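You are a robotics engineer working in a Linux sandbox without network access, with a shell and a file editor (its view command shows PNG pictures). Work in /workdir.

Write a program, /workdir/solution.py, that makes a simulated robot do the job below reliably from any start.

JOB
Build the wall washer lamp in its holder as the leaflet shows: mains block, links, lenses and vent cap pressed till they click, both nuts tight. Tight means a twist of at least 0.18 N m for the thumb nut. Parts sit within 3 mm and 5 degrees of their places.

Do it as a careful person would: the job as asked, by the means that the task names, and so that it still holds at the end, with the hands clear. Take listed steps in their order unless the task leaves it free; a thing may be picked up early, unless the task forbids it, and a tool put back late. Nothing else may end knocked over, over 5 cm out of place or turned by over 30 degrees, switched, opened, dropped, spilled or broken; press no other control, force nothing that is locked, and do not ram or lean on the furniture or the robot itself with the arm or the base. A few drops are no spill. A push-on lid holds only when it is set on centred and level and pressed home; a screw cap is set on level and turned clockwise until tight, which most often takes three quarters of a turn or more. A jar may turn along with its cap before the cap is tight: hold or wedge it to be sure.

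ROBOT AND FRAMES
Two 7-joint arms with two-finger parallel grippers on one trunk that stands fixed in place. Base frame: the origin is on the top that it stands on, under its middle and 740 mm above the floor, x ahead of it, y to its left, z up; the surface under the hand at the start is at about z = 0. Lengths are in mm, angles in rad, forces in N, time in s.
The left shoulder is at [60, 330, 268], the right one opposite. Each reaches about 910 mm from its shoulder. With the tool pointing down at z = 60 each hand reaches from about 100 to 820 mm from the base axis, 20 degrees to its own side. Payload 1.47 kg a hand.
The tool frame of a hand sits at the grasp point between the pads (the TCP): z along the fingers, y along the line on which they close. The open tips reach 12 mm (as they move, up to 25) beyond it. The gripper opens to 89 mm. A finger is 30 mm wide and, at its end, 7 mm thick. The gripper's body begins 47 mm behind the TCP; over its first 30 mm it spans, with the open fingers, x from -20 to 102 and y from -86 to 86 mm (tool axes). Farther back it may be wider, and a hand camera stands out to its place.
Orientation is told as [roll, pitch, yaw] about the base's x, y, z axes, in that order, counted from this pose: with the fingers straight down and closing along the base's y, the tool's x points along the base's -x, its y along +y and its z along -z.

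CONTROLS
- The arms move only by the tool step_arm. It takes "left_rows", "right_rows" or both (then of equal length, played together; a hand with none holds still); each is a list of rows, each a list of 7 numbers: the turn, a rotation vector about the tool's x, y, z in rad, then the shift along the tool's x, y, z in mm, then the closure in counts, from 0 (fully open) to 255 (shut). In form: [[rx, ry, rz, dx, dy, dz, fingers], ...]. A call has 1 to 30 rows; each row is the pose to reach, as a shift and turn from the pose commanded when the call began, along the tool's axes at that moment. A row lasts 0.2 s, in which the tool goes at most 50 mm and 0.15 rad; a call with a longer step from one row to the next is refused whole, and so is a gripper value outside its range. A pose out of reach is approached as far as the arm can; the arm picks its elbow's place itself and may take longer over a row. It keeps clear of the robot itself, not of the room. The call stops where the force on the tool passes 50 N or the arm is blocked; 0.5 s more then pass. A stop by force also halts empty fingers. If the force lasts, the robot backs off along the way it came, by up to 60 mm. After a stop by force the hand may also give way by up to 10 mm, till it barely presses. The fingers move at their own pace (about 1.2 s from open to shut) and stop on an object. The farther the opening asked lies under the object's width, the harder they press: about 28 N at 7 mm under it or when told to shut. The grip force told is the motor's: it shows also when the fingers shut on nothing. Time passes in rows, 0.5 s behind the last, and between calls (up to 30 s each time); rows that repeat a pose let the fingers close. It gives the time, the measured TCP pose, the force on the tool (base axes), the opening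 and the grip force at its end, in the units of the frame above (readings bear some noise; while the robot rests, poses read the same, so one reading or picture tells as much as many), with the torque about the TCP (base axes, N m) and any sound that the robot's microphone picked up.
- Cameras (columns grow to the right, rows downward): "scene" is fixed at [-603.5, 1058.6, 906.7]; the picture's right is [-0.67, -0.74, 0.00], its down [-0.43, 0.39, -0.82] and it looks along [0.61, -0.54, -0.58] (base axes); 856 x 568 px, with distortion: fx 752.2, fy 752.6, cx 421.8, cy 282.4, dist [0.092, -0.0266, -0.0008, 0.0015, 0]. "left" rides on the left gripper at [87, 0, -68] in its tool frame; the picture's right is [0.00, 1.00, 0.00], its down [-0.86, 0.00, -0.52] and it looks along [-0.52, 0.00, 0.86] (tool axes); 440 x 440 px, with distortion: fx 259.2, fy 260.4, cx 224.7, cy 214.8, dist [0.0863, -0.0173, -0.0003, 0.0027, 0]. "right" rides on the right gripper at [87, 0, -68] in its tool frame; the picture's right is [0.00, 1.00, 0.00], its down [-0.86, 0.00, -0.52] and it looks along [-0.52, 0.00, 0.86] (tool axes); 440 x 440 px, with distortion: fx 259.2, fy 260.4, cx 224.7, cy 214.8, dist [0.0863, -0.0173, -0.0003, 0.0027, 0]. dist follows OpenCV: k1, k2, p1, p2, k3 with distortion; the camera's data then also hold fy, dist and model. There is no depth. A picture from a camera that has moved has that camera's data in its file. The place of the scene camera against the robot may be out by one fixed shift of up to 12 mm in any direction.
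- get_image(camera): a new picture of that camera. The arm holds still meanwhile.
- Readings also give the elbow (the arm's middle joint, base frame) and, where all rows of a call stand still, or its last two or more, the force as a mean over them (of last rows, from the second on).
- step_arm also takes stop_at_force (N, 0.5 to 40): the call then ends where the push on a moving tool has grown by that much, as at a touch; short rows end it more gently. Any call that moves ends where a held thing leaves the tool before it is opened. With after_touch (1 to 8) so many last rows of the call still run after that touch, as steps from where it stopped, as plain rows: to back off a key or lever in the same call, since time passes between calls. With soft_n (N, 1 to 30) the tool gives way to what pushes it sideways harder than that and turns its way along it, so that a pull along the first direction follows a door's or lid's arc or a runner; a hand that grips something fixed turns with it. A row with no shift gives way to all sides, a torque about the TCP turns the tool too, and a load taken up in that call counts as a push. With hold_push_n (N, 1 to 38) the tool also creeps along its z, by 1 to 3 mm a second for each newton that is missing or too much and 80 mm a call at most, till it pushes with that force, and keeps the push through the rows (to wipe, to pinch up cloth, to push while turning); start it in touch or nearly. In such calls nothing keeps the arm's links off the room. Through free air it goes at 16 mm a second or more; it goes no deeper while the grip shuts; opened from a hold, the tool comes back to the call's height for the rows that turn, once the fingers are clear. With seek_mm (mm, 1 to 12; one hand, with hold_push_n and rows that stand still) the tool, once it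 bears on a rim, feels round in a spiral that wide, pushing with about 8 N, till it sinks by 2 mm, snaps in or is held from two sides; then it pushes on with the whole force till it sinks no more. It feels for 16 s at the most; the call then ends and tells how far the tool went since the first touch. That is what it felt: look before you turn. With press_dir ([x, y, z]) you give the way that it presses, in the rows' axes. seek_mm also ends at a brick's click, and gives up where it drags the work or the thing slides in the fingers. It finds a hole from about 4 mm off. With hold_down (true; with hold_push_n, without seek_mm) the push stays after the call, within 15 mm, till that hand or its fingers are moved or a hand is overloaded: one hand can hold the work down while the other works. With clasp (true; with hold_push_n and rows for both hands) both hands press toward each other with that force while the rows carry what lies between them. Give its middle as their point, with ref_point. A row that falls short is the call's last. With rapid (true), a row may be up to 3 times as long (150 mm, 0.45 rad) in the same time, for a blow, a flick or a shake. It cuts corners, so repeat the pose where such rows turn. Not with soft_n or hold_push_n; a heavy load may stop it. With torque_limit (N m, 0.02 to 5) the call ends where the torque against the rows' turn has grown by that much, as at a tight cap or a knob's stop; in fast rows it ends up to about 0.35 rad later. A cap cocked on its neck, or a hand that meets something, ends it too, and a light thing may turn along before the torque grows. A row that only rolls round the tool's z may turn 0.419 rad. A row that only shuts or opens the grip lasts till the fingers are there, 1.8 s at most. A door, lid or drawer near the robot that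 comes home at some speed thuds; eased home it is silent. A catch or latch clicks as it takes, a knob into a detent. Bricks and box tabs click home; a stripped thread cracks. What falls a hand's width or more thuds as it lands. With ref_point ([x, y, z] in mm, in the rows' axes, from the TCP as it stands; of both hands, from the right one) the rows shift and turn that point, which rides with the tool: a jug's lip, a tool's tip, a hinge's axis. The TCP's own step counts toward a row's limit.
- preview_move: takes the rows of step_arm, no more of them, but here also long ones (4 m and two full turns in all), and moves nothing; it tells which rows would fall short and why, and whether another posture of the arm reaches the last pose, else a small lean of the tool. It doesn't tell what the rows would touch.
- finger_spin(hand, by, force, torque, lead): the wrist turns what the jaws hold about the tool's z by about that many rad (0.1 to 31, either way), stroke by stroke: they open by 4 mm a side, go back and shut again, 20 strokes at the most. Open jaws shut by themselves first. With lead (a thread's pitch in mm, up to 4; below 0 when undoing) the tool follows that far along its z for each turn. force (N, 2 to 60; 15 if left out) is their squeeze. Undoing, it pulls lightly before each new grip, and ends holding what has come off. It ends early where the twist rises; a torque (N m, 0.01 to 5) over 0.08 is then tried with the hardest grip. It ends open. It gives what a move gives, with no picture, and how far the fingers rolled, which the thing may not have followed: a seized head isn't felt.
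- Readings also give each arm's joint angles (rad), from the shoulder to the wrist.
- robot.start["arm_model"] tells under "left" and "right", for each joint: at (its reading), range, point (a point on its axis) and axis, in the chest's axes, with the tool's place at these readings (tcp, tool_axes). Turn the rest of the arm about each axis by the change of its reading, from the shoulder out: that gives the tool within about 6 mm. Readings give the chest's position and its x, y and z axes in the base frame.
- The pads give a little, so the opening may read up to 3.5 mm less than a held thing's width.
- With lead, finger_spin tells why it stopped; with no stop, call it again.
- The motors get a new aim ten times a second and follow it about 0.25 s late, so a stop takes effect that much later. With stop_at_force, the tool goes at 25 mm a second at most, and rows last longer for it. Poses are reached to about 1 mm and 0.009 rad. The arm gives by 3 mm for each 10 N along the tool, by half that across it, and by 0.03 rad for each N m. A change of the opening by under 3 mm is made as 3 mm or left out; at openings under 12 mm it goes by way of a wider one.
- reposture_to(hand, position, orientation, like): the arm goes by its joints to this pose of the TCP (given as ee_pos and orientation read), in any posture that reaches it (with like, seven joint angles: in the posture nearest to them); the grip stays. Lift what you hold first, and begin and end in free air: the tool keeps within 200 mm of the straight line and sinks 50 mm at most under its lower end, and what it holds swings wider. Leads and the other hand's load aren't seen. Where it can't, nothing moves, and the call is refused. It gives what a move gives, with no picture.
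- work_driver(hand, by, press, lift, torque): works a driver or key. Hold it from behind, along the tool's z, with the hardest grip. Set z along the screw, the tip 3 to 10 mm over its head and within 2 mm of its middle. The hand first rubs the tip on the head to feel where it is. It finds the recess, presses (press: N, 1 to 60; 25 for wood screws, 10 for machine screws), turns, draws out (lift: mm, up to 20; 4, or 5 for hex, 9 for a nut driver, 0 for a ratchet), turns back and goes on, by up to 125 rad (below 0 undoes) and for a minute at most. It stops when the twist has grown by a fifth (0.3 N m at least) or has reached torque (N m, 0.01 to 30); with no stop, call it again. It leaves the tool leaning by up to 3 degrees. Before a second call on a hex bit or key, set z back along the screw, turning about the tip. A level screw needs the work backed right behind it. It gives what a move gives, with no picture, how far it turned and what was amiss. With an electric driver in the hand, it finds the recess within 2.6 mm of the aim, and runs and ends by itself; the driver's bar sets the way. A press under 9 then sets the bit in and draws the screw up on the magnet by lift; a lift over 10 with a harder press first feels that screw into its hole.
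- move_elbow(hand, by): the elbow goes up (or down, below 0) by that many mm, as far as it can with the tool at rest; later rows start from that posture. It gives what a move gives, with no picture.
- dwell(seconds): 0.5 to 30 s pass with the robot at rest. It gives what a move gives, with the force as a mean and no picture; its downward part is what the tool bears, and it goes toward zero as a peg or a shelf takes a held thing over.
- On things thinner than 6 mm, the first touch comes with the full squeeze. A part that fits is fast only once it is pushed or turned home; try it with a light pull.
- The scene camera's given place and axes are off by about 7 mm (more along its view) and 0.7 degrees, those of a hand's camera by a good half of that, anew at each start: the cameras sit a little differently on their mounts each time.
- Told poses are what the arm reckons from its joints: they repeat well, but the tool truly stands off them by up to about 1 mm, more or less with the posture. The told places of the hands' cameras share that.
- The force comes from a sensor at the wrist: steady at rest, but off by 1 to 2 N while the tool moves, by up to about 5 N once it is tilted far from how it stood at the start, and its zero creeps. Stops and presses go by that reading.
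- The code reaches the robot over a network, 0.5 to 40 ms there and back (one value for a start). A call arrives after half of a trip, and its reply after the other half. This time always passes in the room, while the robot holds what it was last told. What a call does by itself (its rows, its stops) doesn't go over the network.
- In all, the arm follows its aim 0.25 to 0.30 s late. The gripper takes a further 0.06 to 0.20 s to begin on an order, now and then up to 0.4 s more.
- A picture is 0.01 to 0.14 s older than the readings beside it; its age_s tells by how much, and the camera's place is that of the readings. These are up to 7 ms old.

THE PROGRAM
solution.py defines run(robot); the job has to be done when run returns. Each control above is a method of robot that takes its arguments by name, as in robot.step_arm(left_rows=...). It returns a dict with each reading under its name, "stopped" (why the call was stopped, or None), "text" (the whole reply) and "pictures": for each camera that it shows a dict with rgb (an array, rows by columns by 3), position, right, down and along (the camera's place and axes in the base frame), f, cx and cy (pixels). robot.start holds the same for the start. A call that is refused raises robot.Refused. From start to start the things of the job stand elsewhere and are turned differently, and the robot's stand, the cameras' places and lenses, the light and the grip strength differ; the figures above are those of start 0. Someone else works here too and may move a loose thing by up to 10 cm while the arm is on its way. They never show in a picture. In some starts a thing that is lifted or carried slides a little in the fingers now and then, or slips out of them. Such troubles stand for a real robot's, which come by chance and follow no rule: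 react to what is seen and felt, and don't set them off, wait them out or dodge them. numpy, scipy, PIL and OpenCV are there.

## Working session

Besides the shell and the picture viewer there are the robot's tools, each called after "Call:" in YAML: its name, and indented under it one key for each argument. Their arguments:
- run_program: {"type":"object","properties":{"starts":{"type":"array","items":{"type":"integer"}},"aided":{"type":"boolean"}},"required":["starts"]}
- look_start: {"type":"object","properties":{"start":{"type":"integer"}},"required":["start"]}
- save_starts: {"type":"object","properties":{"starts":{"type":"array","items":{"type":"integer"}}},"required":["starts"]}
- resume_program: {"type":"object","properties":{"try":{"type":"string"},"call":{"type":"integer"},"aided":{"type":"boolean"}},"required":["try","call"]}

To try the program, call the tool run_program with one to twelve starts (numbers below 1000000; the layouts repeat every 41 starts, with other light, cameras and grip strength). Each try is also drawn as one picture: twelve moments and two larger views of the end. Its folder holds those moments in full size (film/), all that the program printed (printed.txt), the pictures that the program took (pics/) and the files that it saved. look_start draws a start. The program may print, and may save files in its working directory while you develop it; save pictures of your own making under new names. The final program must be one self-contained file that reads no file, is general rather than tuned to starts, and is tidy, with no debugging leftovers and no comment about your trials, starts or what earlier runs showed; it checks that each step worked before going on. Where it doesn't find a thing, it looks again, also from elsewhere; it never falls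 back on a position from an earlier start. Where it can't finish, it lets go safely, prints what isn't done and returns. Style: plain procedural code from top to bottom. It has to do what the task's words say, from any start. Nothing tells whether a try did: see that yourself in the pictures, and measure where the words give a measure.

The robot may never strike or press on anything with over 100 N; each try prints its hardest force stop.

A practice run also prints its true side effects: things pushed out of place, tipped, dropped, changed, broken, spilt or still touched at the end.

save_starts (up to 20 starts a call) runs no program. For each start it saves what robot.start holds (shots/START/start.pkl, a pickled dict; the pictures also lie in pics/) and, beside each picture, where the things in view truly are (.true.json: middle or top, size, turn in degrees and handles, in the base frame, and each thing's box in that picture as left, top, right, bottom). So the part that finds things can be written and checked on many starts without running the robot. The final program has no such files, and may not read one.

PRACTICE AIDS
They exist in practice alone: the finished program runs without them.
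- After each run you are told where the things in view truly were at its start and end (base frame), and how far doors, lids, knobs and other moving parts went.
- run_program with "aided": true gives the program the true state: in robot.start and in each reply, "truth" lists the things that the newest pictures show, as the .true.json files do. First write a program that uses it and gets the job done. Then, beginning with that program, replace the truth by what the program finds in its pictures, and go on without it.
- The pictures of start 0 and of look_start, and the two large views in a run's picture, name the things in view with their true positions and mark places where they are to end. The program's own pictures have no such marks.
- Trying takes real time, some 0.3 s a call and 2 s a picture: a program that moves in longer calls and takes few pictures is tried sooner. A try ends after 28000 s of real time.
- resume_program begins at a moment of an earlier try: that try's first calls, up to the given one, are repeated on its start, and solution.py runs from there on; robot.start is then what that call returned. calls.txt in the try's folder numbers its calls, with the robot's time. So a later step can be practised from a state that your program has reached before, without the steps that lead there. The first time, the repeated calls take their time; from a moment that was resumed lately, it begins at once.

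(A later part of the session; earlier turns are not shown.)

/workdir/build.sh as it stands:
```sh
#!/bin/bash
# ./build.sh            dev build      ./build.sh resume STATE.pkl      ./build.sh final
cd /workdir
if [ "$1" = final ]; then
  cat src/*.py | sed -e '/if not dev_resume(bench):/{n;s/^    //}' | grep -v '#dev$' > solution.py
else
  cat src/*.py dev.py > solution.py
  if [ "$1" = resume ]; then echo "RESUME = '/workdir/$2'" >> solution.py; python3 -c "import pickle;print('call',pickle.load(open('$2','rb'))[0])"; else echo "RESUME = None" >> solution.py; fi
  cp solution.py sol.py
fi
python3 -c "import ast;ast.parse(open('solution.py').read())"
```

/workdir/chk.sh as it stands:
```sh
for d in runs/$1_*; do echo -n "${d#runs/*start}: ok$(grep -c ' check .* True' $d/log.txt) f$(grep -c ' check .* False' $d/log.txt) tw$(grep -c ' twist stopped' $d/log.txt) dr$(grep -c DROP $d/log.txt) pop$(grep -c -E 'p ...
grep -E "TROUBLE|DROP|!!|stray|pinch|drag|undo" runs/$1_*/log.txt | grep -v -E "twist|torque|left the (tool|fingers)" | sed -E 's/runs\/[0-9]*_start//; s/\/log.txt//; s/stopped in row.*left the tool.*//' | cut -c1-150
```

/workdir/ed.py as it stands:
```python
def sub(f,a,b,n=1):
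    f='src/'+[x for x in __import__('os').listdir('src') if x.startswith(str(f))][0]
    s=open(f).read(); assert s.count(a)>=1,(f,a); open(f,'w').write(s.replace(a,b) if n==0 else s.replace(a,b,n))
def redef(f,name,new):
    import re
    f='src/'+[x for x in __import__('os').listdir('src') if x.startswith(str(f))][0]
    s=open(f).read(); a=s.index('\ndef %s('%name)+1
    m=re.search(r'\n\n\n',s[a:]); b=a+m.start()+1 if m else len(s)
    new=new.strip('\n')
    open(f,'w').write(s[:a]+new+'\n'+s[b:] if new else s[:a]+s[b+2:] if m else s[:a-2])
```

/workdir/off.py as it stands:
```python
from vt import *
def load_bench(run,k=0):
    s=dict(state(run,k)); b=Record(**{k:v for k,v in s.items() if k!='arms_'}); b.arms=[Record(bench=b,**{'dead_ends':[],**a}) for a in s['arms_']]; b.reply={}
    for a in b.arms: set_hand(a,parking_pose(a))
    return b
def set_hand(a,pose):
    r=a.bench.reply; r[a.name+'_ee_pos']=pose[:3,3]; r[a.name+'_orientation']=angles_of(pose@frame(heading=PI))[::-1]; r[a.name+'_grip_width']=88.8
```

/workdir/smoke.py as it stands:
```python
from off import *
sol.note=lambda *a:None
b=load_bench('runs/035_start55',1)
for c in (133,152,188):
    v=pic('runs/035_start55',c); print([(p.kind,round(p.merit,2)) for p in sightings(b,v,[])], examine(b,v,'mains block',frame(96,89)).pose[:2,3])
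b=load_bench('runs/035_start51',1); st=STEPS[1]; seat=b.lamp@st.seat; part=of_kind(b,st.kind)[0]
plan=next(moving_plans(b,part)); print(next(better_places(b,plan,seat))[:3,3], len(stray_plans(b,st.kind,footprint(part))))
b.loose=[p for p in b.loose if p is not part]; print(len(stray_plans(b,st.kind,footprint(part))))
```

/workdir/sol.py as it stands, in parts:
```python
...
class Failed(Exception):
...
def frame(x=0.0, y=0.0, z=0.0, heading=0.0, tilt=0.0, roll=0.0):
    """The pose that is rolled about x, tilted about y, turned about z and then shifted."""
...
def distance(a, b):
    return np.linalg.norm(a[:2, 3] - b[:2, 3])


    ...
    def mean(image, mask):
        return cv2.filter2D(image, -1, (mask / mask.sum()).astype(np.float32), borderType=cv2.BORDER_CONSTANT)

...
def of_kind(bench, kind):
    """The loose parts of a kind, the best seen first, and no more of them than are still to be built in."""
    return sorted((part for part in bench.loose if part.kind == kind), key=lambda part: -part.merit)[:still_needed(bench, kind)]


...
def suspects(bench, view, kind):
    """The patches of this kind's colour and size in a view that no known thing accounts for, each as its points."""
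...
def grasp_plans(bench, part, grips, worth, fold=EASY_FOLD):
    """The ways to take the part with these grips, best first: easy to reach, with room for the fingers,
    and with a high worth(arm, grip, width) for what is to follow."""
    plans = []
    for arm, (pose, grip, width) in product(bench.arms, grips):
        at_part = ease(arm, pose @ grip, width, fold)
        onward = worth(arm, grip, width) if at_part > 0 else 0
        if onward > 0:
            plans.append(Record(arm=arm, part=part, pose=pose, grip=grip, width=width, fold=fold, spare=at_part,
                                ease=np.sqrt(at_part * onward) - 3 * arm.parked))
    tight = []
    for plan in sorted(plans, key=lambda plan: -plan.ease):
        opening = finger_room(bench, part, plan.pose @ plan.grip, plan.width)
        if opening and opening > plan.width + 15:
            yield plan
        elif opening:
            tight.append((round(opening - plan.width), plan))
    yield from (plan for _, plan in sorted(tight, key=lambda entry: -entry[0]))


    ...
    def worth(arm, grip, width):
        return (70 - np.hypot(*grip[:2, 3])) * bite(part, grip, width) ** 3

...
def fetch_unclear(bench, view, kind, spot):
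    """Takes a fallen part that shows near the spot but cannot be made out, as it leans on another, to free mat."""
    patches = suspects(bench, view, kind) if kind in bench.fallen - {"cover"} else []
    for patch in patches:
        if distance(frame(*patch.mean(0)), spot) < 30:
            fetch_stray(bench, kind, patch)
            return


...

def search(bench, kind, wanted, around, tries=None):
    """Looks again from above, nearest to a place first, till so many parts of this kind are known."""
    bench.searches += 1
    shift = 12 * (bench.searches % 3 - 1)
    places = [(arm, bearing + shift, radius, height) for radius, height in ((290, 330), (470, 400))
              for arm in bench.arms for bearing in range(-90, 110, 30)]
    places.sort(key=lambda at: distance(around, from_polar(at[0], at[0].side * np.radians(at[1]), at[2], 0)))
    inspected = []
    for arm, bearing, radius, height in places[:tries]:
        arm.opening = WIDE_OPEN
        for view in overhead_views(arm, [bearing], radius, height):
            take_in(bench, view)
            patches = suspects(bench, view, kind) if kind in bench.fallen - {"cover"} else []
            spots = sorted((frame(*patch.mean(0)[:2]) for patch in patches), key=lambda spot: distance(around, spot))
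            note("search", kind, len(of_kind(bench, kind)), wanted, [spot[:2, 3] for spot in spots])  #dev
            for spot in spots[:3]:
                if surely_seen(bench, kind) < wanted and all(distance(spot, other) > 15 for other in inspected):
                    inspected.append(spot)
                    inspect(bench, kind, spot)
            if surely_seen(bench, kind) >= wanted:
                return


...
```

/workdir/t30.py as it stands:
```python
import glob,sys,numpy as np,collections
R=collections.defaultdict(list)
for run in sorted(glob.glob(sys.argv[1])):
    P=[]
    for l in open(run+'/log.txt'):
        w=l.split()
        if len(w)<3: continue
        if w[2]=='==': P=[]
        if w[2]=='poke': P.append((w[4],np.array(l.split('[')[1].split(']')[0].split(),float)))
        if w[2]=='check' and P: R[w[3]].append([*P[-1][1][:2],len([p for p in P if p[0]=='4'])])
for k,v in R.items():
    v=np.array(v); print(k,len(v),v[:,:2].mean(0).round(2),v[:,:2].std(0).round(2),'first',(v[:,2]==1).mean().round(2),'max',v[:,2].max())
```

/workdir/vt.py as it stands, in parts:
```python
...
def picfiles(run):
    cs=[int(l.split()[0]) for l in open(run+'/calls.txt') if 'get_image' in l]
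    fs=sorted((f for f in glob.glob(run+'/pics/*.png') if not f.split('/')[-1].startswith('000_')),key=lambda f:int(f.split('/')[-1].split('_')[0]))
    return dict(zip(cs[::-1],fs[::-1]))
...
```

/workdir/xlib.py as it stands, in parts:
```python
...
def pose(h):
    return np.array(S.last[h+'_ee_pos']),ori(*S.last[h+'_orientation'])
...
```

```bash
cd /workdir && bash chk.sh 046 | cut -c1-420 | grep -v -E "not where it was|has been moved" | head -50; python3 t30.py 'runs/046_*'; tail -22 runs/046_start279/log.txt | cut -c1-150; ls runs/046_start279/film; ls runs/046_start279/pics | tail -3
```

```text
267: ok18 f0 tw2 dr0 pop0 | 268: ok18 f0 tw2 dr0 pop0 | 269: ok18 f0 tw2 dr0 pop0 | 272: ok18 f0 tw2 dr0 pop0 | 273: ok18 f0 tw2 dr0 pop0 | 278: ok18 f0 tw2 dr0 pop0 | 279: ok18 f0 tw2 dr0 pop0 | 280: ok18 f0 tw2 dr0 pop0 | 281: ok18 f0 tw2 dr0 pop0 | 282: ok18 f0 tw2 dr1 pop0 | 284: ok18 f0 tw2 dr0 pop0 | 285: ok18 f0 tw2 dr3 pop0 | 
272:502 746 TROUBLE the right hand has no free way
278:248 379 TROUBLE the right hand has no free way
280:237 351 TROUBLE the right hand has no free way
280:247 359 TROUBLE the right hand has no free way
280:258 365 TROUBLE the right hand has no free way
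280:269 370 TROUBLE the right hand has no free way
280:279 376 TROUBLE the right hand has no free way
281:680 1044 TROUBLE the link lies otherwise than it seemed
281:710 1092 TROUBLE the link lies otherwise than it seemed
282:832 1505 stray vent cap [ 75.34 -34.25  73.  ] 90 106 
282:838 1521 pinch [ 75.06 -33.79  97.3 ] 0.00 -0.46 6.95 0.00
282:845 1531 stray vent cap [ 75.43 -34.24  73.  ] 90 106 
282:850 1542 pinch [ 74.46 -34.09  90.8 ] -180.00 0.04 6.95 0.00
282:857 1560 drag -34.24 [-45.85   0.16  -5.  ]
282:863 1569 stray vent cap [ 75.66 -34.34  73.  ] 99 102 
282:868 1579 pinch [ 76.16 -35.29  92.9 ] -180.00 0.14 6.95 0.00
282:874 1585 stray vent cap [ 83.81 -34.3   73.  ] 298 109 
282:879 1596 pinch [ 73.86 -34.49 102.9 ] -180.00 0.10 8.68 0.00
282:885 1602 stray vent cap [ 84.1  -34.54  73.  ] 290 106 
282:891 1618 pinch [ 73.16 -34.29  90.9 ] 0.00 0.12 7.82 0.00
282:897 1630 drag -34.54 [-45.86   0.23  -5.  ]
282:903 1639 stray vent cap [ 77.41 -34.33  73.  ] 135 114 
282:909 1654 pinch [ 77.26 -35.    92.8 ] 15.00 -0.02 9.86 0.00
282:933 1681 TROUBLE the vent cap lies otherwise than it seemed
driver 12 [0.13 0.07] [0.4  0.33] first 1.0 max 1.0
mains 12 [0.1  0.05] [0.32 0.37] first 0.92 max 2.0
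red 12 [0.1  0.29] [0.27 0.31] first 0.92 max 2.0
green 12 [0.07 0.11] [0.4  0.33] first 1.0 max 1.0
blue 12 [-0.03 -0.05] [0.38 0.21] first 0.83 max 2.0
link 36 [0.39 0.11] [0.58 0.33] first 0.92 max 17.0
reflector 36 [0.11 0.13] [0.3  0.32] first 1.0 max 1.0
lens 36 [ 0.29 -0.01] [0.33 0.51] first 1.0 max 1.0
cover 12 [ 0.27 -0.14] [0.33 0.46] first 1.0 max 1.0
nut 24 [-0.18 -0.14] [0.36 0.35] first 0.96 max 3.0
vent 12 [ 0.11 -0.  ] [0.38 0.25] first 1.0 max 1.0
853 1367 poke 0 4 [ 0.27  0.17 15.1 ] 0.14 
854 1370 poke 0 10 [-0.13  0.37  8.1 ] 0.14 
855 1434 spin 3.20 None (: 20.071 strokes: 7)
856 1496 spin 0.40 None (: 15.708 strokes: 6)
858 1521 !! finger_spin () the twist at the wrist rose to the torque asked for
858 1521 spin 1.40 the twist at the wrist rose to the torque asked for (: 2.321 strokes: 3 stopped: the twist at the wrist rose to the torque asked fo
860 1524 !! step_arm () stopped in row 3 (right hand): the torque grew by the amount asked; the commanded pose is now the measured one
860 1524 twist stopped in row 3 (right hand): the torque grew by the amount asked; the commanded pose is now the measured one 0.01 25.20 28.00
865 1532 top nut [-0.58 -0.18  0.5 ]
866 1532 check nut True 
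870 1538 checkpoint 17 real 849
870 1538 == plan vent cap right [ 467.37 -393.93] 68
873 1541 gauge spigot 0.60 [ 0.59 -0.57  0.  ] 
876 1544 looked vent cap [ 467.37 -393.93] (([ 467.14 -392.61] 0.00 1.00 )) (1.00)
882 1551 pregrasp [-0.31  0.64] 0.98 38 25.28
885 1556 gripped 22.10 23.20 [-0.41 -0.05 -0.49] 
890 1564 hover 0 (0 0 0) 0 
894 1571 poke 0 4 [0.56 0.08 1.9 ] -0.09 
895 1573 press 12 [284.9  90.2  94.7] heard: snap
897 1576 check vent cap True 
904 1585 straighten right [-0.55 -0.61 -0.43  2.24 -0.25  1.48  0.26]
906 1586 end real 867
00_0s.png
01_41s.png
02_88s.png
03_152s.png
04_240s.png
05_338s.png
06_519s.png
07_714s.png
08_882s.png
09_1031s.png
10_1320s.png
11_1586s.png
943_right.png
962_right.json
962_right.png
```

View /workdir/runs/046_start279/film.png

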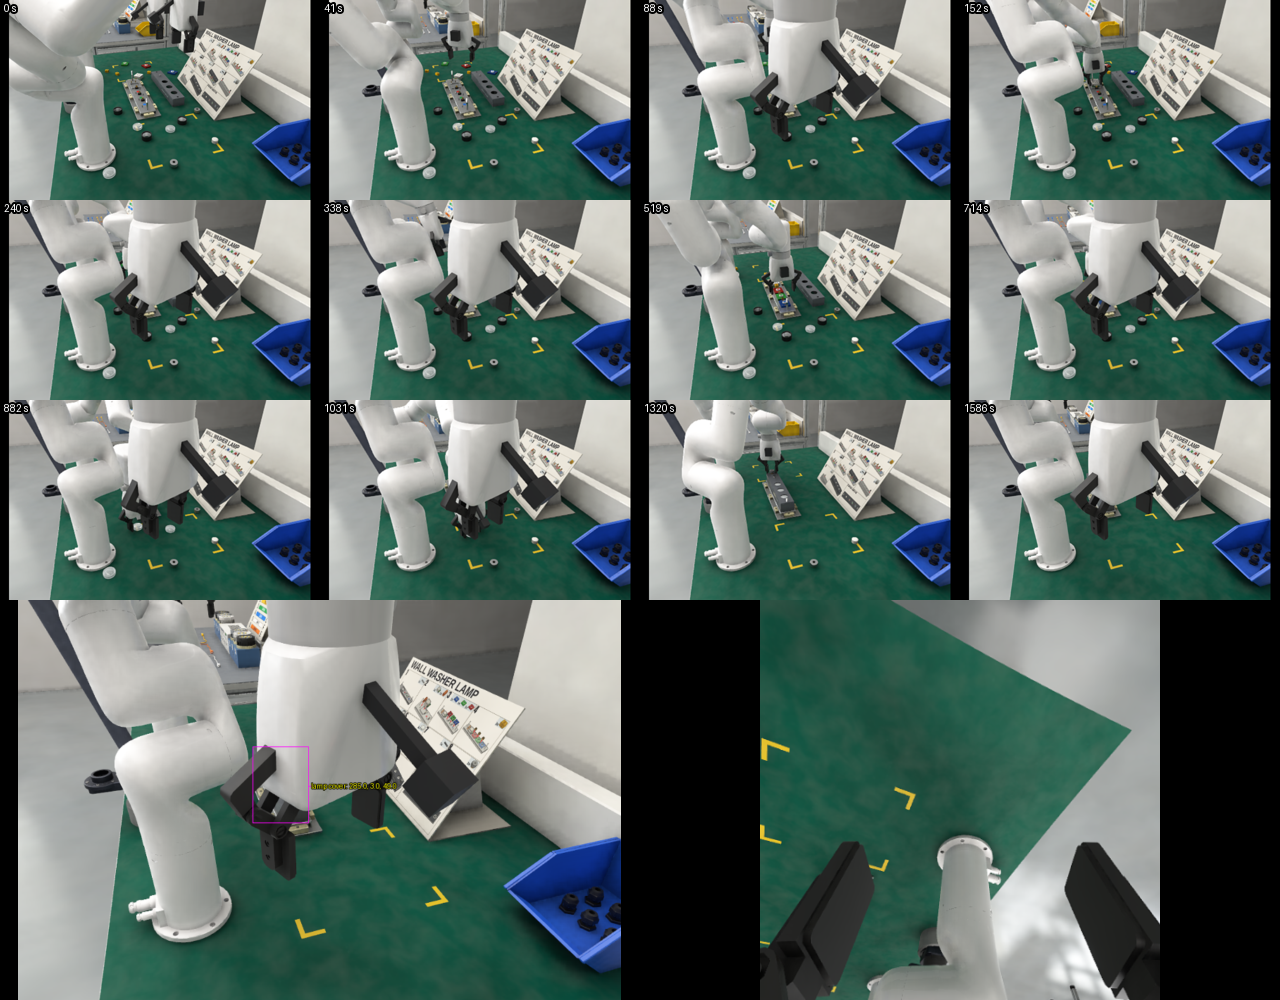

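```bash
cd /workdir && grep -n -A14 "DROP" runs/046_start282/log.txt | cut -c1-170; sed -n '/^909 /,/^96/p' runs/046_start282/log.txt | cut -c1-150 | head -20; grep -B3 -A3 "no free way" runs/046_start280/log.txt | cut -c1-230 | head -16; cat > t33.py <<'E'
from off import *
a=cv2.imread(picfiles('runs/046_start279')[max(picfiles('runs/046_start279'))])
F=picfiles('runs/046_start282'); 
ch=sorted(glob.glob('runs/046_start282/change_*.png')); print(ch)
c=cv2.imread(ch[0]); c=cv2.resize(c,(880,440))
k=int(ch[0].split('_')[-1][:-4]); b=cv2.imread(F[max(x for x in F if x<=k)])
cv2.imwrite('v/a.png',np.hstack([a,b,c]))
E
python3 t33.py
```

```text
233:811 1480 DROP vent cap [ 269.7 -455.5   55.7] 12.50 stopped in row 4 (right hand): the held thing left the tool; the commanded pose is now the measured one
234-811 1480 TROUBLE the vent cap left the fingers
235-819 1491 search vent cap 1 1 ()
236-822 1494 search vent cap 1 1 ()
237-825 1497 search vent cap 1 1 ()
238-828 1500 search vent cap 1 1 ()
239-832 1505 stray vent cap [ 75.34 -34.25  73.  ] 90 106 
240-838 1521 pinch [ 75.06 -33.79  97.3 ] 0.00 -0.46 6.95 0.00
241-838 1521 stuck [ 0.46  0.28 -0.46] [ 0.3 -0.1 -0.1]
242-845 1531 stray vent cap [ 75.43 -34.24  73.  ] 90 106 
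243-850 1542 pinch [ 74.46 -34.09  90.8 ] -180.00 0.04 6.95 0.00
244-850 1542 stuck [0.15 0.96 0.04] [-0.1 -0.3 -0.4]
245-857 1560 drag -34.24 [-45.85   0.16  -5.  ]
246-863 1569 stray vent cap [ 75.66 -34.34  73.  ] 99 102 
247-868 1579 pinch [ 76.16 -35.29  92.9 ] -180.00 0.14 6.95 0.00
909 1654 pinch [ 77.26 -35.    92.8 ] 15.00 -0.02 9.86 0.00
909 1654 stuck [-0.66  0.15 -0.02] [-0.3 -0.7  0.2]
914 1660 search vent cap 1 1 ()
917 1662 search vent cap 1 1 ()
920 1665 search vent cap 1 1 ()
923 1669 search vent cap 1 1 ()
923 1669 == plan vent cap right [ 279.56 -424.43] 41
926 1672 gauge spigot 0.75 [ 1.53 -0.51  0.  ] 
926 1672 straighten right [ 2.13 -0.07 -1.13  2.38 -0.08  0.8  -0.51]
933 1681 identify vent cap ((0 0.30) (180 0.86) (90 0.54))
933 1681 looked vent cap [ 279.56 -424.43] (([ 280.29 -425.35] 180.00 0.86 )) (0.86)
933 1681 TROUBLE the vent cap lies otherwise than it seemed
933 1681 turn vent cap right [180.    22.92 -65.  ] 22.00
936 1682 identify vent cap ((0 0.29) (180 0.84) (90 0.56) (180 0.84))
936 1682 looked vent cap [ 280.29 -425.35] (([ 280.02 -425.07] 180.00 0.84 )) (0.84)
941 1689 pregrasp [ 0.92 -0.22] 0.93 38 26.83
944 1694 gripped 21.60 22.40 [-0.11 -0.05  0.13] 
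946 1695 preview [ -0.4  228.66  26.36   1.2   -1.13   0.  ] right hand would fall short: row 8 (row 8: the arm would meet the robot's body; short by 
952 1709 put [ 0.7   0.3  -0.16] [ 68.75 -65.  ] [ 0.44 -0.85 -2.06  2.88  0.09  0.67 -2.35]
954 1712 straighten right [ 0.27 -0.81 -1.86  2.92  0.13  0.76 -2.29]
235 351 preview [  1.38 605.55  28.83   0.91  -0.52   0.  ] right hand would fall short: row 17, 18, 19 (row 17: the arm would meet the other arm; short by 5.0 mm and 0.017 rad; another posture of the arm reaches the last pose)
236 351 preview [  1.38 605.55  28.83   0.91  -0.52   0.  ] right hand would fall short: row 11, 12, 13, 14, 15, 16 (row 11: the arm would meet the other arm; short by 15.0 mm and 0.07 rad; another posture of the arm reaches the l
237 351 preview [  1.38 605.55  28.83   0.91  -0.52   0.  ] right hand would fall short: row 12, 13, 14, 15, 16, 17 (row 12: the arm would meet the other arm; short by 15.0 mm and 0.052 rad; another posture of the arm reaches the 
237 351 TROUBLE the right hand has no free way
237 351 relay green module right [165.33 277.14] [ 51.55 -29.79] 610.22 50.00 31.89
241 358 looked green module [165.33 277.14] (([164.87 277.21] 0.00 0.74 )) (0.74)
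243 359 preview [  1.39 610.2   28.83   0.9   -0.52   0.  ] right hand would fall short: row 7, 8, 9, 10 (row 7: the arm would meet the other arm; short by 10.0 mm and 0.105 rad; another posture of the arm reaches the last pose)
--
245 359 preview [  1.39 610.2   28.83   0.9   -0.52   0.  ] right hand would fall short: row 14, 15, 16, 17, 18 (row 14: the arm would meet the other arm; short by 26.0 mm and 0.035 rad; another posture of the arm reaches the last
246 359 preview [  1.39 610.2   28.83   0.9   -0.52   0.  ] right hand would fall short: row 6, 7, 8, 9, 10 (row 6: the arm would meet the other arm; short by 6.0 mm and 0.052 rad; another posture of the arm reaches the last pose)
247 359 preview [  1.39 610.2   28.83   0.9   -0.52   0.  ] right hand would fall short: row 9, 10, 11, 12, 13 (row 9: the arm would meet the other arm; short by 26.0 mm and 0.052 rad; another posture of the arm reaches the last p
247 359 TROUBLE the right hand has no free way
247 359 relay green module right [164.87 277.21] [ 50.89 -29.79] 615.46 50.00 20.62
252 363 looked green module [164.87 277.21] (([165.18 277.31] 0.00 0.71 )) (0.71)
254 365 preview [  1.4  615.61  28.83   0.89  -0.52   0.  ] w 6: the arm would meet the other arm; short by 11.0 mm and 0.105 rad; no clear posture reaches the last pose from here; it does with the tool turned by [-0.157, 0.175, 0
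--
['runs/046_start282/change_816.png', 'runs/046_start282/change_832.png', 'runs/046_start282/change_845.png', 'runs/046_start282/change_863.png', 'runs/046_start282/change_874.png', 'runs/046_start282/change_885.png', 'runs/046_start282/change_903.png']
```

View /workdir/v/a.png

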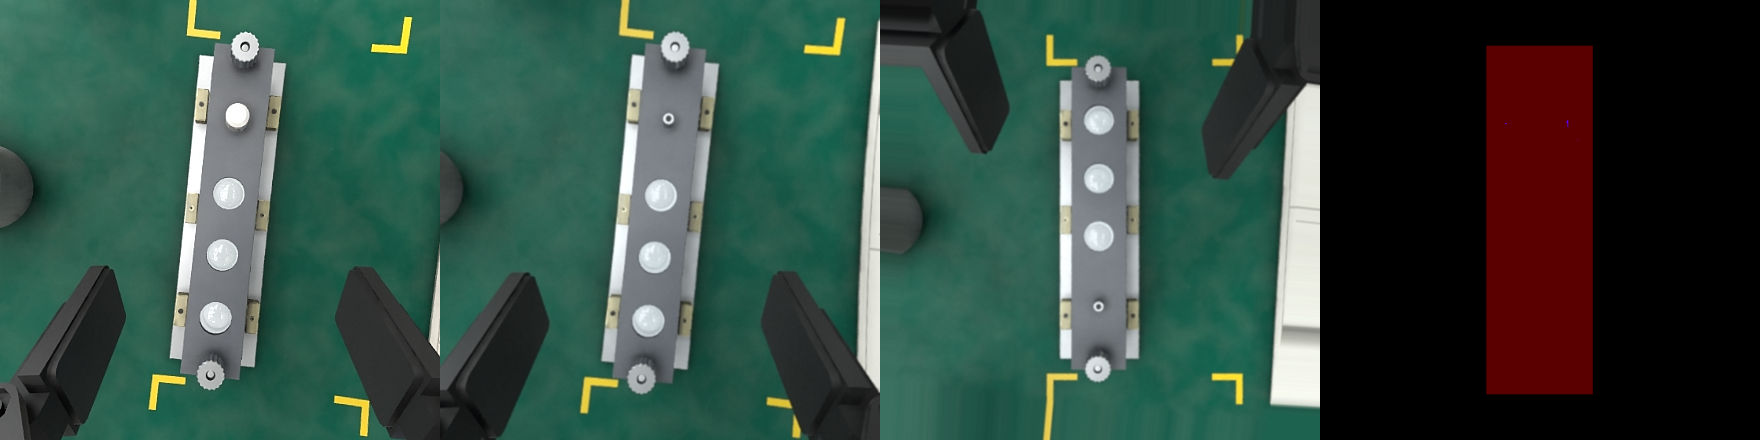

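```bash
cd /workdir && grep -E "relay|TROUBLE|gripped|== plan" runs/046_start280/log.txt | sed -n '/green/,+13p' | head -16 | cut -c1-130; python3 - <<'E'
from ed import *
sub(7,'''            patches = suspects(bench, view, kind) if kind in bench.fallen - {"cover"} else []
            spots = sorted((frame(*patch.mean(0)[:2]) for patch in patches), key=lambda spot: distance(around, spot))
''','''            spots = sorted(doubtful_spots(bench, view, kind), key=lambda spot: distance(around, spot))
''')
sub(7,'''def search(bench, kind''','''def doubtful_spots(bench, view, kind):
    """Where a fallen part may lie: at patches of its colour, and where one was seen only poorly."""
    if kind not in bench.fallen - {"cover"}:
        return []
    points = [patch.mean(0) for patch in suspects(bench, view, kind)]
    points += [part.pose[:3, 3] for part in of_kind(bench, kind) if part.merit <= 0.5]
    return [frame(*point[:2]) for point in points]


def search(bench, kind''')
sub(7,'''    and with a high worth(arm, grip, width) for what is to follow."""
    plans = []
''','''    with a high worth(arm, grip, width) for what is to follow, and by an arm that has not failed there before."""
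    plans = []
    promise = {arm.name: 0.8 ** sum(distance(end, part.pose) < 45 for end in arm.dead_ends) for arm in bench.arms}
''')
sub(7,"ease=np.sqrt(at_part * onward) - 3 * arm.parked))","ease=np.sqrt(at_part * onward) * promise[arm.name] - 3 * arm.parked))")
E
grep -n "\.ease\b" src/*.py; ./build.sh resume runs/046_start280/state_03.pkl
```

```text
212 321 relay green module right [163.16 279.56] [ 51.64 -29.79] 607.45 50.00 37.28
237 351 TROUBLE the right hand has no free way
237 351 relay green module right [165.33 277.14] [ 51.55 -29.79] 610.22 50.00 31.89
247 359 TROUBLE the right hand has no free way
247 359 relay green module right [164.87 277.21] [ 50.89 -29.79] 615.46 50.00 20.62
258 365 TROUBLE the right hand has no free way
258 365 relay green module right [165.18 277.31] [ 51.48 -22.92] 611.69 50.00 18.96
269 370 TROUBLE the right hand has no free way
269 370 relay green module right [165.16 277.37] [ 51.93 -22.92] 607.05 50.00 24.12
279 376 TROUBLE the right hand has no free way
279 376 relay green module left [165.15 277.36] [59.19 29.79] 126.62 42.00 13.20
299 408 gripped 42.00 23.40 [ 0.01 -0.22  0.02] 
307 423 == plan green module right [269.68 294.15] 33
327 450 gripped 42.00 22.80 [-0.48  0.14 -0.14] 
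src/7_pick.py:99:    for plan in sorted(plans, key=lambda plan: -plan.ease):
src/7_pick.py:194:        if onward and onward.spare > 15 and onward.ease > 18:
src/8_build.py:232:                note("== plan", step.kind, plan.arm.name, plan.pose[:2, 3], round(plan.ease))  #dev
call 212
```

```bash
cd /workdir && cp -r src src_046 && ./build.sh && python3 smoke.py 2>&1 | tail -1
```

```text
38
```

Call:
run_program:
  starts: [315,316,318,321,322,323,329,331,334,341,344,347]

```text
start 315: the program ran to its end; ended at 1649 s after 909 calls; force stops 0; side effects: none; picture: runs/047_start315/film.png
truly, at the start (base frame, mm): led driver middle [475.0, 366.0, 11.0], turned -66.0 degrees; led module middle [584.0, 427.0, 7.0], turned 52.0 degrees; reflector middle [405.0, -290.0, 10.0], turned 166.0 degrees; led module middle [304.0, 358.0, 7.0], turned -25.0 degrees; reflector middle [176.0, -253.0, 10.0], turned -73.0 degrees; led module middle [260.0, 449.0, 7.0], turned 83.0 degrees; reflector middle [482.0, -90.0, 10.0], turned -130.0 degrees; lamp cover middle [430.0, 122.0, 26.0], turned -80.0 degrees; mains block middle [165.0, 219.0, 9.0], turned -87.0 degrees; bridge link middle [188.0, 431.0, 7.0], turned -38.0 degrees; collimator lens middle [223.0, -147.0, 8.0], turned 116.0 degrees; bridge link middle [363.0, 393.0, 7.0], turned -14.0 degrees; collimator lens middle [305.0, -207.0, 8.0], turned -117.0 degrees; bridge link middle [296.0, 534.0, 7.0], turned -133.0 degrees; collimator lens middle [400.0, -439.0, 8.0], turned 136.0 degrees; thumb nut middle [422.0, -141.0, 9.0], turned 95.0 degrees
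truly, at the end (base frame, mm): lamp cover middle [284.0, 106.0, 49.0], turned -90.0 degrees; collimator lens middle [284.0, -5.0, 57.0], turned 95.0 degrees; collimator lens middle [284.0, 57.0, 57.0], turned -139.0 degrees; collimator lens middle [284.0, 119.0, 57.0], turned -113.0 degrees; thumb nut middle [285.0, 249.0, 75.0], turned 24.0 degrees; thumb nut middle [284.0, -47.0, 75.0], turned 23.0 degrees; vent cap middle [284.0, 192.0, 74.0], turned 21.0 degrees
The lamp is built.

start 316: the program ran to its end; ended at 1592 s after 846 calls; force stops 0; side effects: none; picture: runs/047_start316/film.png
truly, at the start (base frame, mm): led driver middle [280.0, 244.0, 11.0], turned 100.0 degrees; led module middle [88.0, 93.0, 7.0], turned -56.0 degrees; reflector middle [285.0, -692.0, 10.0], turned -63.0 degrees; led module middle [248.0, 43.0, 7.0], turned -69.0 degrees; reflector middle [173.0, -142.0, 10.0], turned 117.0 degrees; led module middle [116.0, -219.0, 7.0], turned -5.0 degrees; reflector middle [415.0, -530.0, 10.0], turned 27.0 degrees; lamp cover middle [417.0, -160.0, 26.0], turned -92.0 degrees; mains block middle [74.0, -114.0, 9.0], turned -120.0 degrees; bridge link middle [494.0, -44.0, 7.0], turned -43.0 degrees; collimator lens middle [173.0, -639.0, 8.0], turned -75.0 degrees; bridge link middle [389.0, 299.0, 7.0], turned -16.0 degrees; collimator lens middle [418.0, -599.0, 8.0], turned 42.0 degrees; bridge link middle [339.0, 146.0, 7.0], turned 12.0 degrees; collimator lens middle [436.0, -381.0, 8.0], turned 84.0 degrees; thumb nut middle [237.0, -440.0, 9.0], turned -62.0 degrees
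truly, at the end (base frame, mm): lamp cover middle [285.0, -197.0, 49.0], turned -90.0 degrees; collimator lens middle [286.0, -307.0, 57.0], turned 82.0 degrees; collimator lens middle [287.0, -244.0, 57.0], turned 177.0 degrees; collimator lens middle [286.0, -182.0, 57.0], turned 174.0 degrees; thumb nut middle [285.0, -349.0, 75.0], turned -152.0 degrees; thumb nut middle [286.0, -53.0, 75.0], turned -94.0 degrees; vent cap middle [285.0, -111.0, 74.0], turned 160.0 degrees
The lamp is built.

start 318: the program ran to its end; ended at 1618 s after 878 calls; force stops 0; side effects: none; picture: runs/047_start318/film.png
truly, at the start (base frame, mm): led driver middle [569.0, 573.0, 11.0], turned 135.0 degrees; led module middle [157.0, 400.0, 7.0], turned -60.0 degrees; reflector middle [113.0, 22.0, 10.0], turned -177.0 degrees; led module middle [342.0, 837.0, 7.0], turned 24.0 degrees; reflector middle [71.0, 189.0, 10.0], turned -37.0 degrees; led module middle [153.0, 225.0, 7.0], turned -140.0 degrees; reflector middle [355.0, -36.0, 10.0], turned -75.0 degrees; lamp cover middle [421.0, 303.0, 26.0], turned -86.0 degrees; mains block middle [92.0, 525.0, 9.0], turned -160.0 degrees; bridge link middle [458.0, 560.0, 7.0], turned 57.0 degrees; collimator lens middle [447.0, 49.0, 8.0], turned -168.0 degrees; bridge link middle [306.0, 567.0, 7.0], turned 159.0 degrees; collimator lens middle [281.0, 69.0, 8.0], turned 26.0 degrees; bridge link middle [155.0, 508.0, 7.0], turned 5.0 degrees; collimator lens middle [427.0, -89.0, 8.0], turned 172.0 degrees; thumb nut middle [482.0, -52.0, 9.0], turned 81.0 degrees
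truly, at the end (base frame, mm): lamp cover middle [284.0, 306.0, 49.0], turned -90.0 degrees; collimator lens middle [284.0, 321.0, 57.0], turned 147.0 degrees; collimator lens middle [284.0, 196.0, 57.0], turned -19.0 degrees; collimator lens middle [284.0, 258.0, 57.0], turned 128.0 degrees; thumb nut middle [284.0, 449.0, 75.0], turned -166.0 degrees; thumb nut middle [285.0, 153.0, 75.0], turned 8.0 degrees; vent cap middle [284.0, 392.0, 74.0], turned 26.0 degrees
The lamp is built.

start 321: the program ran to its end; ended at 1730 s after 973 calls; force stops 0; side effects: none; picture: runs/047_start321/film.png
truly, at the start (base frame, mm): led driver middle [204.0, 451.0, 11.0], turned -16.0 degrees; led module middle [368.0, 324.0, 7.0], turned -31.0 degrees; reflector middle [109.0, -206.0, 10.0], turned 22.0 degrees; led module middle [165.0, 277.0, 7.0], turned -139.0 degrees; reflector middle [184.0, -200.0, 10.0], turned 56.0 degrees; led module middle [103.0, 41.0, 7.0], turned -172.0 degrees; reflector middle [269.0, -262.0, 10.0], turned -73.0 degrees; lamp cover middle [376.0, 63.0, 26.0], turned 78.0 degrees; mains block middle [507.0, 388.0, 9.0], turned -78.0 degrees; bridge link middle [295.0, 571.0, 7.0], turned 30.0 degrees; collimator lens middle [148.0, -284.0, 8.0], turned 178.0 degrees; bridge link middle [183.0, 369.0, 7.0], turned 156.0 degrees; collimator lens middle [123.0, -36.0, 8.0], turned -63.0 degrees; bridge link middle [472.0, 280.0, 7.0], turned -152.0 degrees; collimator lens middle [457.0, -375.0, 8.0], turned 100.0 degrees; thumb nut middle [307.0, -186.0, 9.0], turned -166.0 degrees
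truly, at the end (base frame, mm): lamp cover middle [235.0, 55.0, 49.0], turned -90.0 degrees; collimator lens middle [235.0, -55.0, 57.0], turned 178.0 degrees; collimator lens middle [234.0, 7.0, 57.0], turned 27.0 degrees; collimator lens middle [235.0, 69.0, 57.0], turned -169.0 degrees; thumb nut middle [235.0, 198.0, 75.0], turned 148.0 degrees; thumb nut middle [234.0, -98.0, 75.0], turned -68.0 degrees; vent cap middle [235.0, 141.0, 74.0], turned -71.0 degrees
The lamp is built.

start 322: the program ran to its end; ended at 1685 s after 920 calls; force stops 0; side effects: none; picture: runs/047_start322/film.png
truly, at the start (base frame, mm): led driver middle [402.0, 430.0, 11.0], turned 127.0 degrees; led module middle [262.0, 308.0, 7.0], turned -146.0 degrees; reflector middle [420.0, -227.0, 10.0], turned 19.0 degrees; led module middle [424.0, 542.0, 7.0], turned 3.0 degrees; reflector middle [113.0, 56.0, 10.0], turned -92.0 degrees; led module middle [180.0, 368.0, 7.0], turned 28.0 degrees; reflector middle [375.0, -127.0, 10.0], turned -1.0 degrees; lamp cover middle [385.0, 76.0, 26.0], turned 85.0 degrees; mains block middle [420.0, 347.0, 9.0], turned -125.0 degrees; collimator lens middle [119.0, -133.0, 8.0], turned 160.0 degrees; bridge link middle [272.0, 482.0, 7.0], turned 99.0 degrees; collimator lens middle [14.0, -157.0, 8.0], turned 126.0 degrees; bridge link middle [66.0, 410.0, 7.0], turned -130.0 degrees; collimator lens middle [382.0, -351.0, 8.0], turned -14.0 degrees; thumb nut middle [193.0, -364.0, 9.0], turned -172.0 degrees; thumb nut middle [95.0, 4.0, 9.0], turned 72.0 degrees
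truly, at the end (base frame, mm): lamp cover middle [235.0, 54.0, 49.0], turned -90.0 degrees; collimator lens middle [236.0, 69.0, 57.0], turned 160.0 degrees; collimator lens middle [235.0, -55.0, 57.0], turned 13.0 degrees; collimator lens middle [235.0, 9.0, 57.0], turned 77.0 degrees; thumb nut middle [235.0, -97.0, 75.0], turned -172.0 degrees; thumb nut middle [235.0, 199.0, 75.0], turned -40.0 degrees; vent cap middle [234.0, 140.0, 74.0], turned -145.0 degrees
The lamp is built.

start 323: the program ran to its end; ended at 1596 s after 899 calls; force stops 0; side effects: none; picture: runs/047_start323/film.png
truly, at the start (base frame, mm): led driver middle [299.0, 371.0, 11.0], turned -87.0 degrees; led module middle [267.0, 292.0, 7.0], turned -89.0 degrees; reflector middle [179.0, -88.0, 10.0], turned -15.0 degrees; led module middle [347.0, 215.0, 7.0], turned -155.0 degrees; reflector middle [138.0, -226.0, 10.0], turned -143.0 degrees; led module middle [447.0, 238.0, 7.0], turned -41.0 degrees; reflector middle [429.0, -205.0, 10.0], turned -11.0 degrees; lamp cover middle [425.0, 4.0, 26.0], turned -97.0 degrees; mains block middle [185.0, 212.0, 9.0], turned 100.0 degrees; collimator lens middle [346.0, -539.0, 8.0], turned 107.0 degrees; bridge link middle [271.0, 426.0, 7.0], turned 25.0 degrees; collimator lens middle [241.0, -329.0, 8.0], turned -80.0 degrees; bridge link middle [550.0, 356.0, 7.0], turned -14.0 degrees; collimator lens middle [87.0, -74.0, 8.0], turned -172.0 degrees; thumb nut middle [364.0, -207.0, 9.0], turned 87.0 degrees; thumb nut middle [382.0, -319.0, 9.0], turned -170.0 degrees
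truly, at the end (base frame, mm): lamp cover middle [284.0, 4.0, 49.0], turned -90.0 degrees; collimator lens middle [284.0, 21.0, 57.0], turned -118.0 degrees; collimator lens middle [284.0, -104.0, 57.0], turned -102.0 degrees; collimator lens middle [284.0, -41.0, 57.0], turned 167.0 degrees; thumb nut middle [284.0, -147.0, 75.0], turned 133.0 degrees; thumb nut middle [284.0, 149.0, 75.0], turned -101.0 degrees; vent cap middle [285.0, 90.0, 74.0], turned 61.0 degrees
The lamp is built.

start 329: the program ran to its end; ended at 1735 s after 983 calls; force stops 0; side effects: none; picture: runs/047_start329/film.png
truly, at the start (base frame, mm): led driver middle [193.0, 447.0, 11.0], turned -18.0 degrees; led module middle [208.0, 238.0, 7.0], turned 48.0 degrees; reflector middle [281.0, -231.0, 10.0], turned 153.0 degrees; led module middle [118.0, 121.0, 7.0], turned -35.0 degrees; reflector middle [505.0, -351.0, 10.0], turned 13.0 degrees; led module middle [385.0, 274.0, 7.0], turned -155.0 degrees; reflector middle [145.0, -41.0, 10.0], turned 7.0 degrees; lamp cover middle [434.0, 46.0, 26.0], turned 94.0 degrees; mains block middle [259.0, 537.0, 9.0], turned -65.0 degrees; bridge link middle [296.0, 259.0, 7.0], turned 73.0 degrees; collimator lens middle [435.0, -262.0, 8.0], turned -104.0 degrees; bridge link middle [350.0, 179.0, 7.0], turned -20.0 degrees; collimator lens middle [427.0, -330.0, 8.0], turned -74.0 degrees; bridge link middle [475.0, 398.0, 7.0], turned 158.0 degrees; collimator lens middle [217.0, -520.0, 8.0], turned -148.0 degrees; thumb nut middle [308.0, -374.0, 9.0], turned 68.0 degrees
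truly, at the end (base frame, mm): lamp cover middle [285.0, 2.0, 49.0], turned -90.0 degrees; collimator lens middle [286.0, -106.0, 57.0], turned -11.0 degrees; collimator lens middle [286.0, -43.0, 57.0], turned 17.0 degrees; collimator lens middle [286.0, 18.0, 57.0], turned -13.0 degrees; thumb nut middle [285.0, 147.0, 75.0], turned 136.0 degrees; thumb nut middle [285.0, -149.0, 75.0], turned -121.0 degrees; vent cap middle [285.0, 88.0, 74.0], turned 66.0 degrees
The lamp is built.

start 331: the program ran to its end; ended at 1615 s after 902 calls; force stops 0; side effects: none; picture: runs/047_start331/film.png
truly, at the start (base frame, mm): led driver middle [407.0, 311.0, 11.0], turned -146.0 degrees; led module middle [348.0, 237.0, 7.0], turned -173.0 degrees; reflector middle [357.0, -439.0, 10.0], turned -105.0 degrees; led module middle [417.0, 535.0, 7.0], turned -40.0 degrees; reflector middle [261.0, -241.0, 10.0], turned -129.0 degrees; led module middle [205.0, 341.0, 7.0], turned -128.0 degrees; reflector middle [115.0, -102.0, 10.0], turned 149.0 degrees; lamp cover middle [427.0, -19.0, 26.0], turned -89.0 degrees; mains block middle [162.0, 167.0, 9.0], turned -76.0 degrees; collimator lens middle [485.0, -317.0, 8.0], turned -3.0 degrees; bridge link middle [294.0, 394.0, 7.0], turned -170.0 degrees; collimator lens middle [404.0, -338.0, 8.0], turned 129.0 degrees; bridge link middle [494.0, 323.0, 7.0], turned -144.0 degrees; collimator lens middle [195.0, -251.0, 8.0], turned 83.0 degrees; thumb nut middle [161.0, -408.0, 9.0], turned -69.0 degrees; thumb nut middle [396.0, -234.0, 9.0], turned 6.0 degrees
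truly, at the end (base frame, mm): lamp cover middle [286.0, 6.0, 49.0], turned -90.0 degrees; collimator lens middle [285.0, -43.0, 57.0], turned 87.0 degrees; collimator lens middle [286.0, 19.0, 57.0], turned -140.0 degrees; collimator lens middle [286.0, -105.0, 57.0], turned 16.0 degrees; thumb nut middle [286.0, -147.0, 75.0], turned -46.0 degrees; thumb nut middle [285.0, 149.0, 75.0], turned 52.0 degrees; vent cap middle [286.0, 92.0, 74.0], turned -59.0 degrees
The lamp is built.

start 334: the program ran to its end; ended at 1672 s after 918 calls; force stops 0; side effects: none; picture: runs/047_start334/film.png
truly, at the start (base frame, mm): led driver middle [142.0, 233.0, 11.0], turned -69.0 degrees; led module middle [207.0, 377.0, 7.0], turned -173.0 degrees; reflector middle [135.0, -109.0, 10.0], turned 155.0 degrees; led module middle [350.0, 478.0, 7.0], turned -109.0 degrees; reflector middle [84.0, -188.0, 10.0], turned -36.0 degrees; led module middle [139.0, 94.0, 7.0], turned 113.0 degrees; reflector middle [548.0, -139.0, 10.0], turned -106.0 degrees; lamp cover middle [405.0, 92.0, 26.0], turned -83.0 degrees; mains block middle [554.0, 518.0, 9.0], turned -161.0 degrees; bridge link middle [394.0, 358.0, 7.0], turned -138.0 degrees; collimator lens middle [405.0, -252.0, 8.0], turned 102.0 degrees; bridge link middle [327.0, 365.0, 7.0], turned -95.0 degrees; collimator lens middle [207.0, -146.0, 8.0], turned 151.0 degrees; bridge link middle [338.0, 319.0, 7.0], turned 16.0 degrees; collimator lens middle [230.0, -326.0, 8.0], turned 26.0 degrees; thumb nut middle [351.0, -158.0, 9.0], turned -22.0 degrees
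truly, at the end (base frame, mm): lamp cover middle [286.0, 105.0, 49.0], turned -90.0 degrees; collimator lens middle [285.0, 121.0, 57.0], turned 170.0 degrees; collimator lens middle [285.0, 59.0, 57.0], turned 130.0 degrees; collimator lens middle [286.0, -4.0, 57.0], turned 4.0 degrees; thumb nut middle [286.0, 249.0, 75.0], turned -67.0 degrees; thumb nut middle [286.0, -47.0, 75.0], turned -170.0 degrees; vent cap middle [285.0, 191.0, 74.0], turned 110.0 degrees
The lamp is built.

start 341: the program ran to its end; ended at 1742 s after 970 calls; force stops 0; side effects: none; picture: runs/047_start341/film.png
truly, at the start (base frame, mm): led driver middle [297.0, 381.0, 11.0], turned 10.0 degrees; led module middle [224.0, 180.0, 7.0], turned 95.0 degrees; led module middle [203.0, 266.0, 7.0], turned -87.0 degrees; reflector middle [239.0, -330.0, 10.0], turned -44.0 degrees; led module middle [92.0, 182.0, 7.0], turned 76.0 degrees; reflector middle [93.0, -223.0, 10.0], turned -97.0 degrees; lamp cover middle [366.0, 19.0, 26.0], turned -83.0 degrees; mains block middle [280.0, 277.0, 9.0], turned 34.0 degrees; bridge link middle [156.0, -30.0, 7.0], turned -71.0 degrees; collimator lens middle [298.0, -401.0, 8.0], turned -91.0 degrees; bridge link middle [368.0, 292.0, 7.0], turned 157.0 degrees; collimator lens middle [116.0, -126.0, 8.0], turned -121.0 degrees; bridge link middle [206.0, 331.0, 7.0], turned -1.0 degrees; collimator lens middle [237.0, -541.0, 8.0], turned 46.0 degrees; thumb nut middle [347.0, -545.0, 9.0], turned -174.0 degrees; thumb nut middle [391.0, -245.0, 9.0], turned -98.0 degrees
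truly, at the end (base frame, mm): lamp cover middle [236.0, -45.0, 49.0], turned -90.0 degrees; collimator lens middle [235.0, -92.0, 57.0], turned 20.0 degrees; collimator lens middle [236.0, -155.0, 57.0], turned -121.0 degrees; collimator lens middle [236.0, -29.0, 57.0], turned -180.0 degrees; thumb nut middle [234.0, -197.0, 75.0], turned -60.0 degrees; thumb nut middle [235.0, 99.0, 75.0], turned -8.0 degrees; vent cap middle [236.0, 41.0, 74.0], turned 16.0 degrees
The lamp is built.

start 344: the program ran to its end; ended at 1620 s after 882 calls; force stops 0; side effects: none; picture: runs/047_start344/film.png
truly, at the start (base frame, mm): led driver middle [150.0, 253.0, 11.0], turned -63.0 degrees; led module middle [236.0, 339.0, 7.0], turned 60.0 degrees; reflector middle [238.0, -324.0, 10.0], turned 48.0 degrees; led module middle [409.0, 314.0, 7.0], turned 19.0 degrees; reflector middle [400.0, -399.0, 10.0], turned 132.0 degrees; led module middle [540.0, 334.0, 7.0], turned 15.0 degrees; reflector middle [139.0, 5.0, 10.0], turned 14.0 degrees; lamp cover middle [447.0, -10.0, 26.0], turned -93.0 degrees; mains block middle [447.0, 197.0, 9.0], turned -168.0 degrees; bridge link middle [219.0, 243.0, 7.0], turned 168.0 degrees; collimator lens middle [340.0, -302.0, 8.0], turned -173.0 degrees; bridge link middle [259.0, 228.0, 7.0], turned -154.0 degrees; collimator lens middle [484.0, -221.0, 8.0], turned -47.0 degrees; collimator lens middle [402.0, -298.0, 8.0], turned 15.0 degrees; thumb nut middle [252.0, -458.0, 9.0], turned -10.0 degrees; thumb nut middle [157.0, -209.0, 9.0], turned -117.0 degrees
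truly, at the end (base frame, mm): lamp cover middle [285.0, 5.0, 49.0], turned -90.0 degrees; collimator lens middle [285.0, -103.0, 57.0], turned -83.0 degrees; collimator lens middle [285.0, 21.0, 57.0], turned 45.0 degrees; collimator lens middle [286.0, -41.0, 57.0], turned 104.0 degrees; thumb nut middle [285.0, 149.0, 75.0], turned 80.0 degrees; thumb nut middle [285.0, -147.0, 75.0], turned -111.0 degrees; vent cap middle [285.0, 91.0, 74.0], turned -154.0 degrees
The lamp is built.

start 347: the program ran to its end; ended at 1511 s after 855 calls; force stops 0; side effects: none; picture: runs/047_start347/film.png
truly, at the start (base frame, mm): led driver middle [43.0, 508.0, 11.0], turned 2.0 degrees; led module middle [264.0, 711.0, 7.0], turned 72.0 degrees; reflector middle [355.0, -136.0, 10.0], turned 89.0 degrees; led module middle [161.0, 623.0, 7.0], turned -145.0 degrees; reflector middle [189.0, 28.0, 10.0], turned -59.0 degrees; led module middle [366.0, 608.0, 7.0], turned -142.0 degrees; reflector middle [420.0, 80.0, 10.0], turned 20.0 degrees; lamp cover middle [449.0, 312.0, 26.0], turned -83.0 degrees; mains block middle [507.0, 647.0, 9.0], turned 92.0 degrees; bridge link middle [364.0, 483.0, 7.0], turned 135.0 degrees; collimator lens middle [251.0, -45.0, 8.0], turned -53.0 degrees; bridge link middle [164.0, 564.0, 7.0], turned -122.0 degrees; collimator lens middle [417.0, 18.0, 8.0], turned 173.0 degrees; collimator lens middle [122.0, -70.0, 8.0], turned 45.0 degrees; thumb nut middle [359.0, -32.0, 9.0], turned 34.0 degrees; thumb nut middle [92.0, 31.0, 9.0], turned -150.0 degrees
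truly, at the end (base frame, mm): lamp cover middle [285.0, 305.0, 49.0], turned -90.0 degrees; collimator lens middle [286.0, 195.0, 57.0], turned -74.0 degrees; collimator lens middle [286.0, 258.0, 57.0], turned 128.0 degrees; collimator lens middle [286.0, 320.0, 57.0], turned 24.0 degrees; thumb nut middle [285.0, 153.0, 75.0], turned -35.0 degrees; thumb nut middle [284.0, 449.0, 75.0], turned -103.0 degrees; vent cap middle [285.0, 391.0, 74.0], turned 20.0 degrees
The lamp is built.
```

```bash
cd /workdir && bash chk.sh 047 | cut -c1-420 | grep -v -E "not where it was|has been moved" | head -30; grep -h -E " mat | drawn " runs/04[67]_*/log.txt | cut -c1-100 | head; grep -c "!!" runs/047_*/log.txt | tr '\n' ' ' | sed 's/runs\/047_start//g; s/\/log.txt//g'; grep -h "!!" runs/04[67]_*/log.txt | grep -v -E "twist|torque" | cut -d' ' -f4- | sed -E 's/row [0-9]+//' | cut -c1-110 | sort | uniq -c; ./build.sh final; python3 lint.py solution.py | grep -v -E "shadows .* (x|y|colour)$"; grep -n -i -E "note\(|DEV|truth|#dev|open\(|imwrite|pickle" solution.py; wc solution.py; cp solution.py final_047.py
```

```text
315: ok18 f0 tw2 dr0 pop0 | 316: ok18 f0 tw2 dr0 pop0 | 318: ok18 f0 tw2 dr0 pop0 | 321: ok18 f0 tw2 dr0 pop0 | 322: ok18 f0 tw2 dr0 pop0 | 323: ok18 f0 tw2 dr0 pop0 | 329: ok18 f0 tw2 dr0 pop0 | 331: ok18 f0 tw2 dr0 pop0 | 334: ok18 f0 tw2 dr0 pop0 | 341: ok18 f0 tw2 dr0 pop0 | 344: ok18 f0 tw2 dr0 pop0 | 347: ok18 f0 tw2 dr0 pop0 | 
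315:849 1560 TROUBLE no room for the fingers at the vent cap
318:84 127 TROUBLE no room for the fingers at the driver
321:249 369 TROUBLE no room for the fingers at the green module
321:267 381 TROUBLE the right hand has no free way
693 1065 mat 0.56 -1.32 [-0.3  1.   0.1]
418 636 drawn 34.38 24.50 24.50 [-0.3 29.9]
315:4 316:4 318:4 321:4 322:4 323:4 329:4 331:4 334:4 341:4 344:4 347:4       3 step_arm () stopped in  (left hand): the held thing left the tool; the commanded pose is now the measured one
      1 step_arm () stopped in  (right hand): the held thing left the tool; the commanded pose is now the measured one
unused []
long lines []
 2014 12665 98844 solution.py
```

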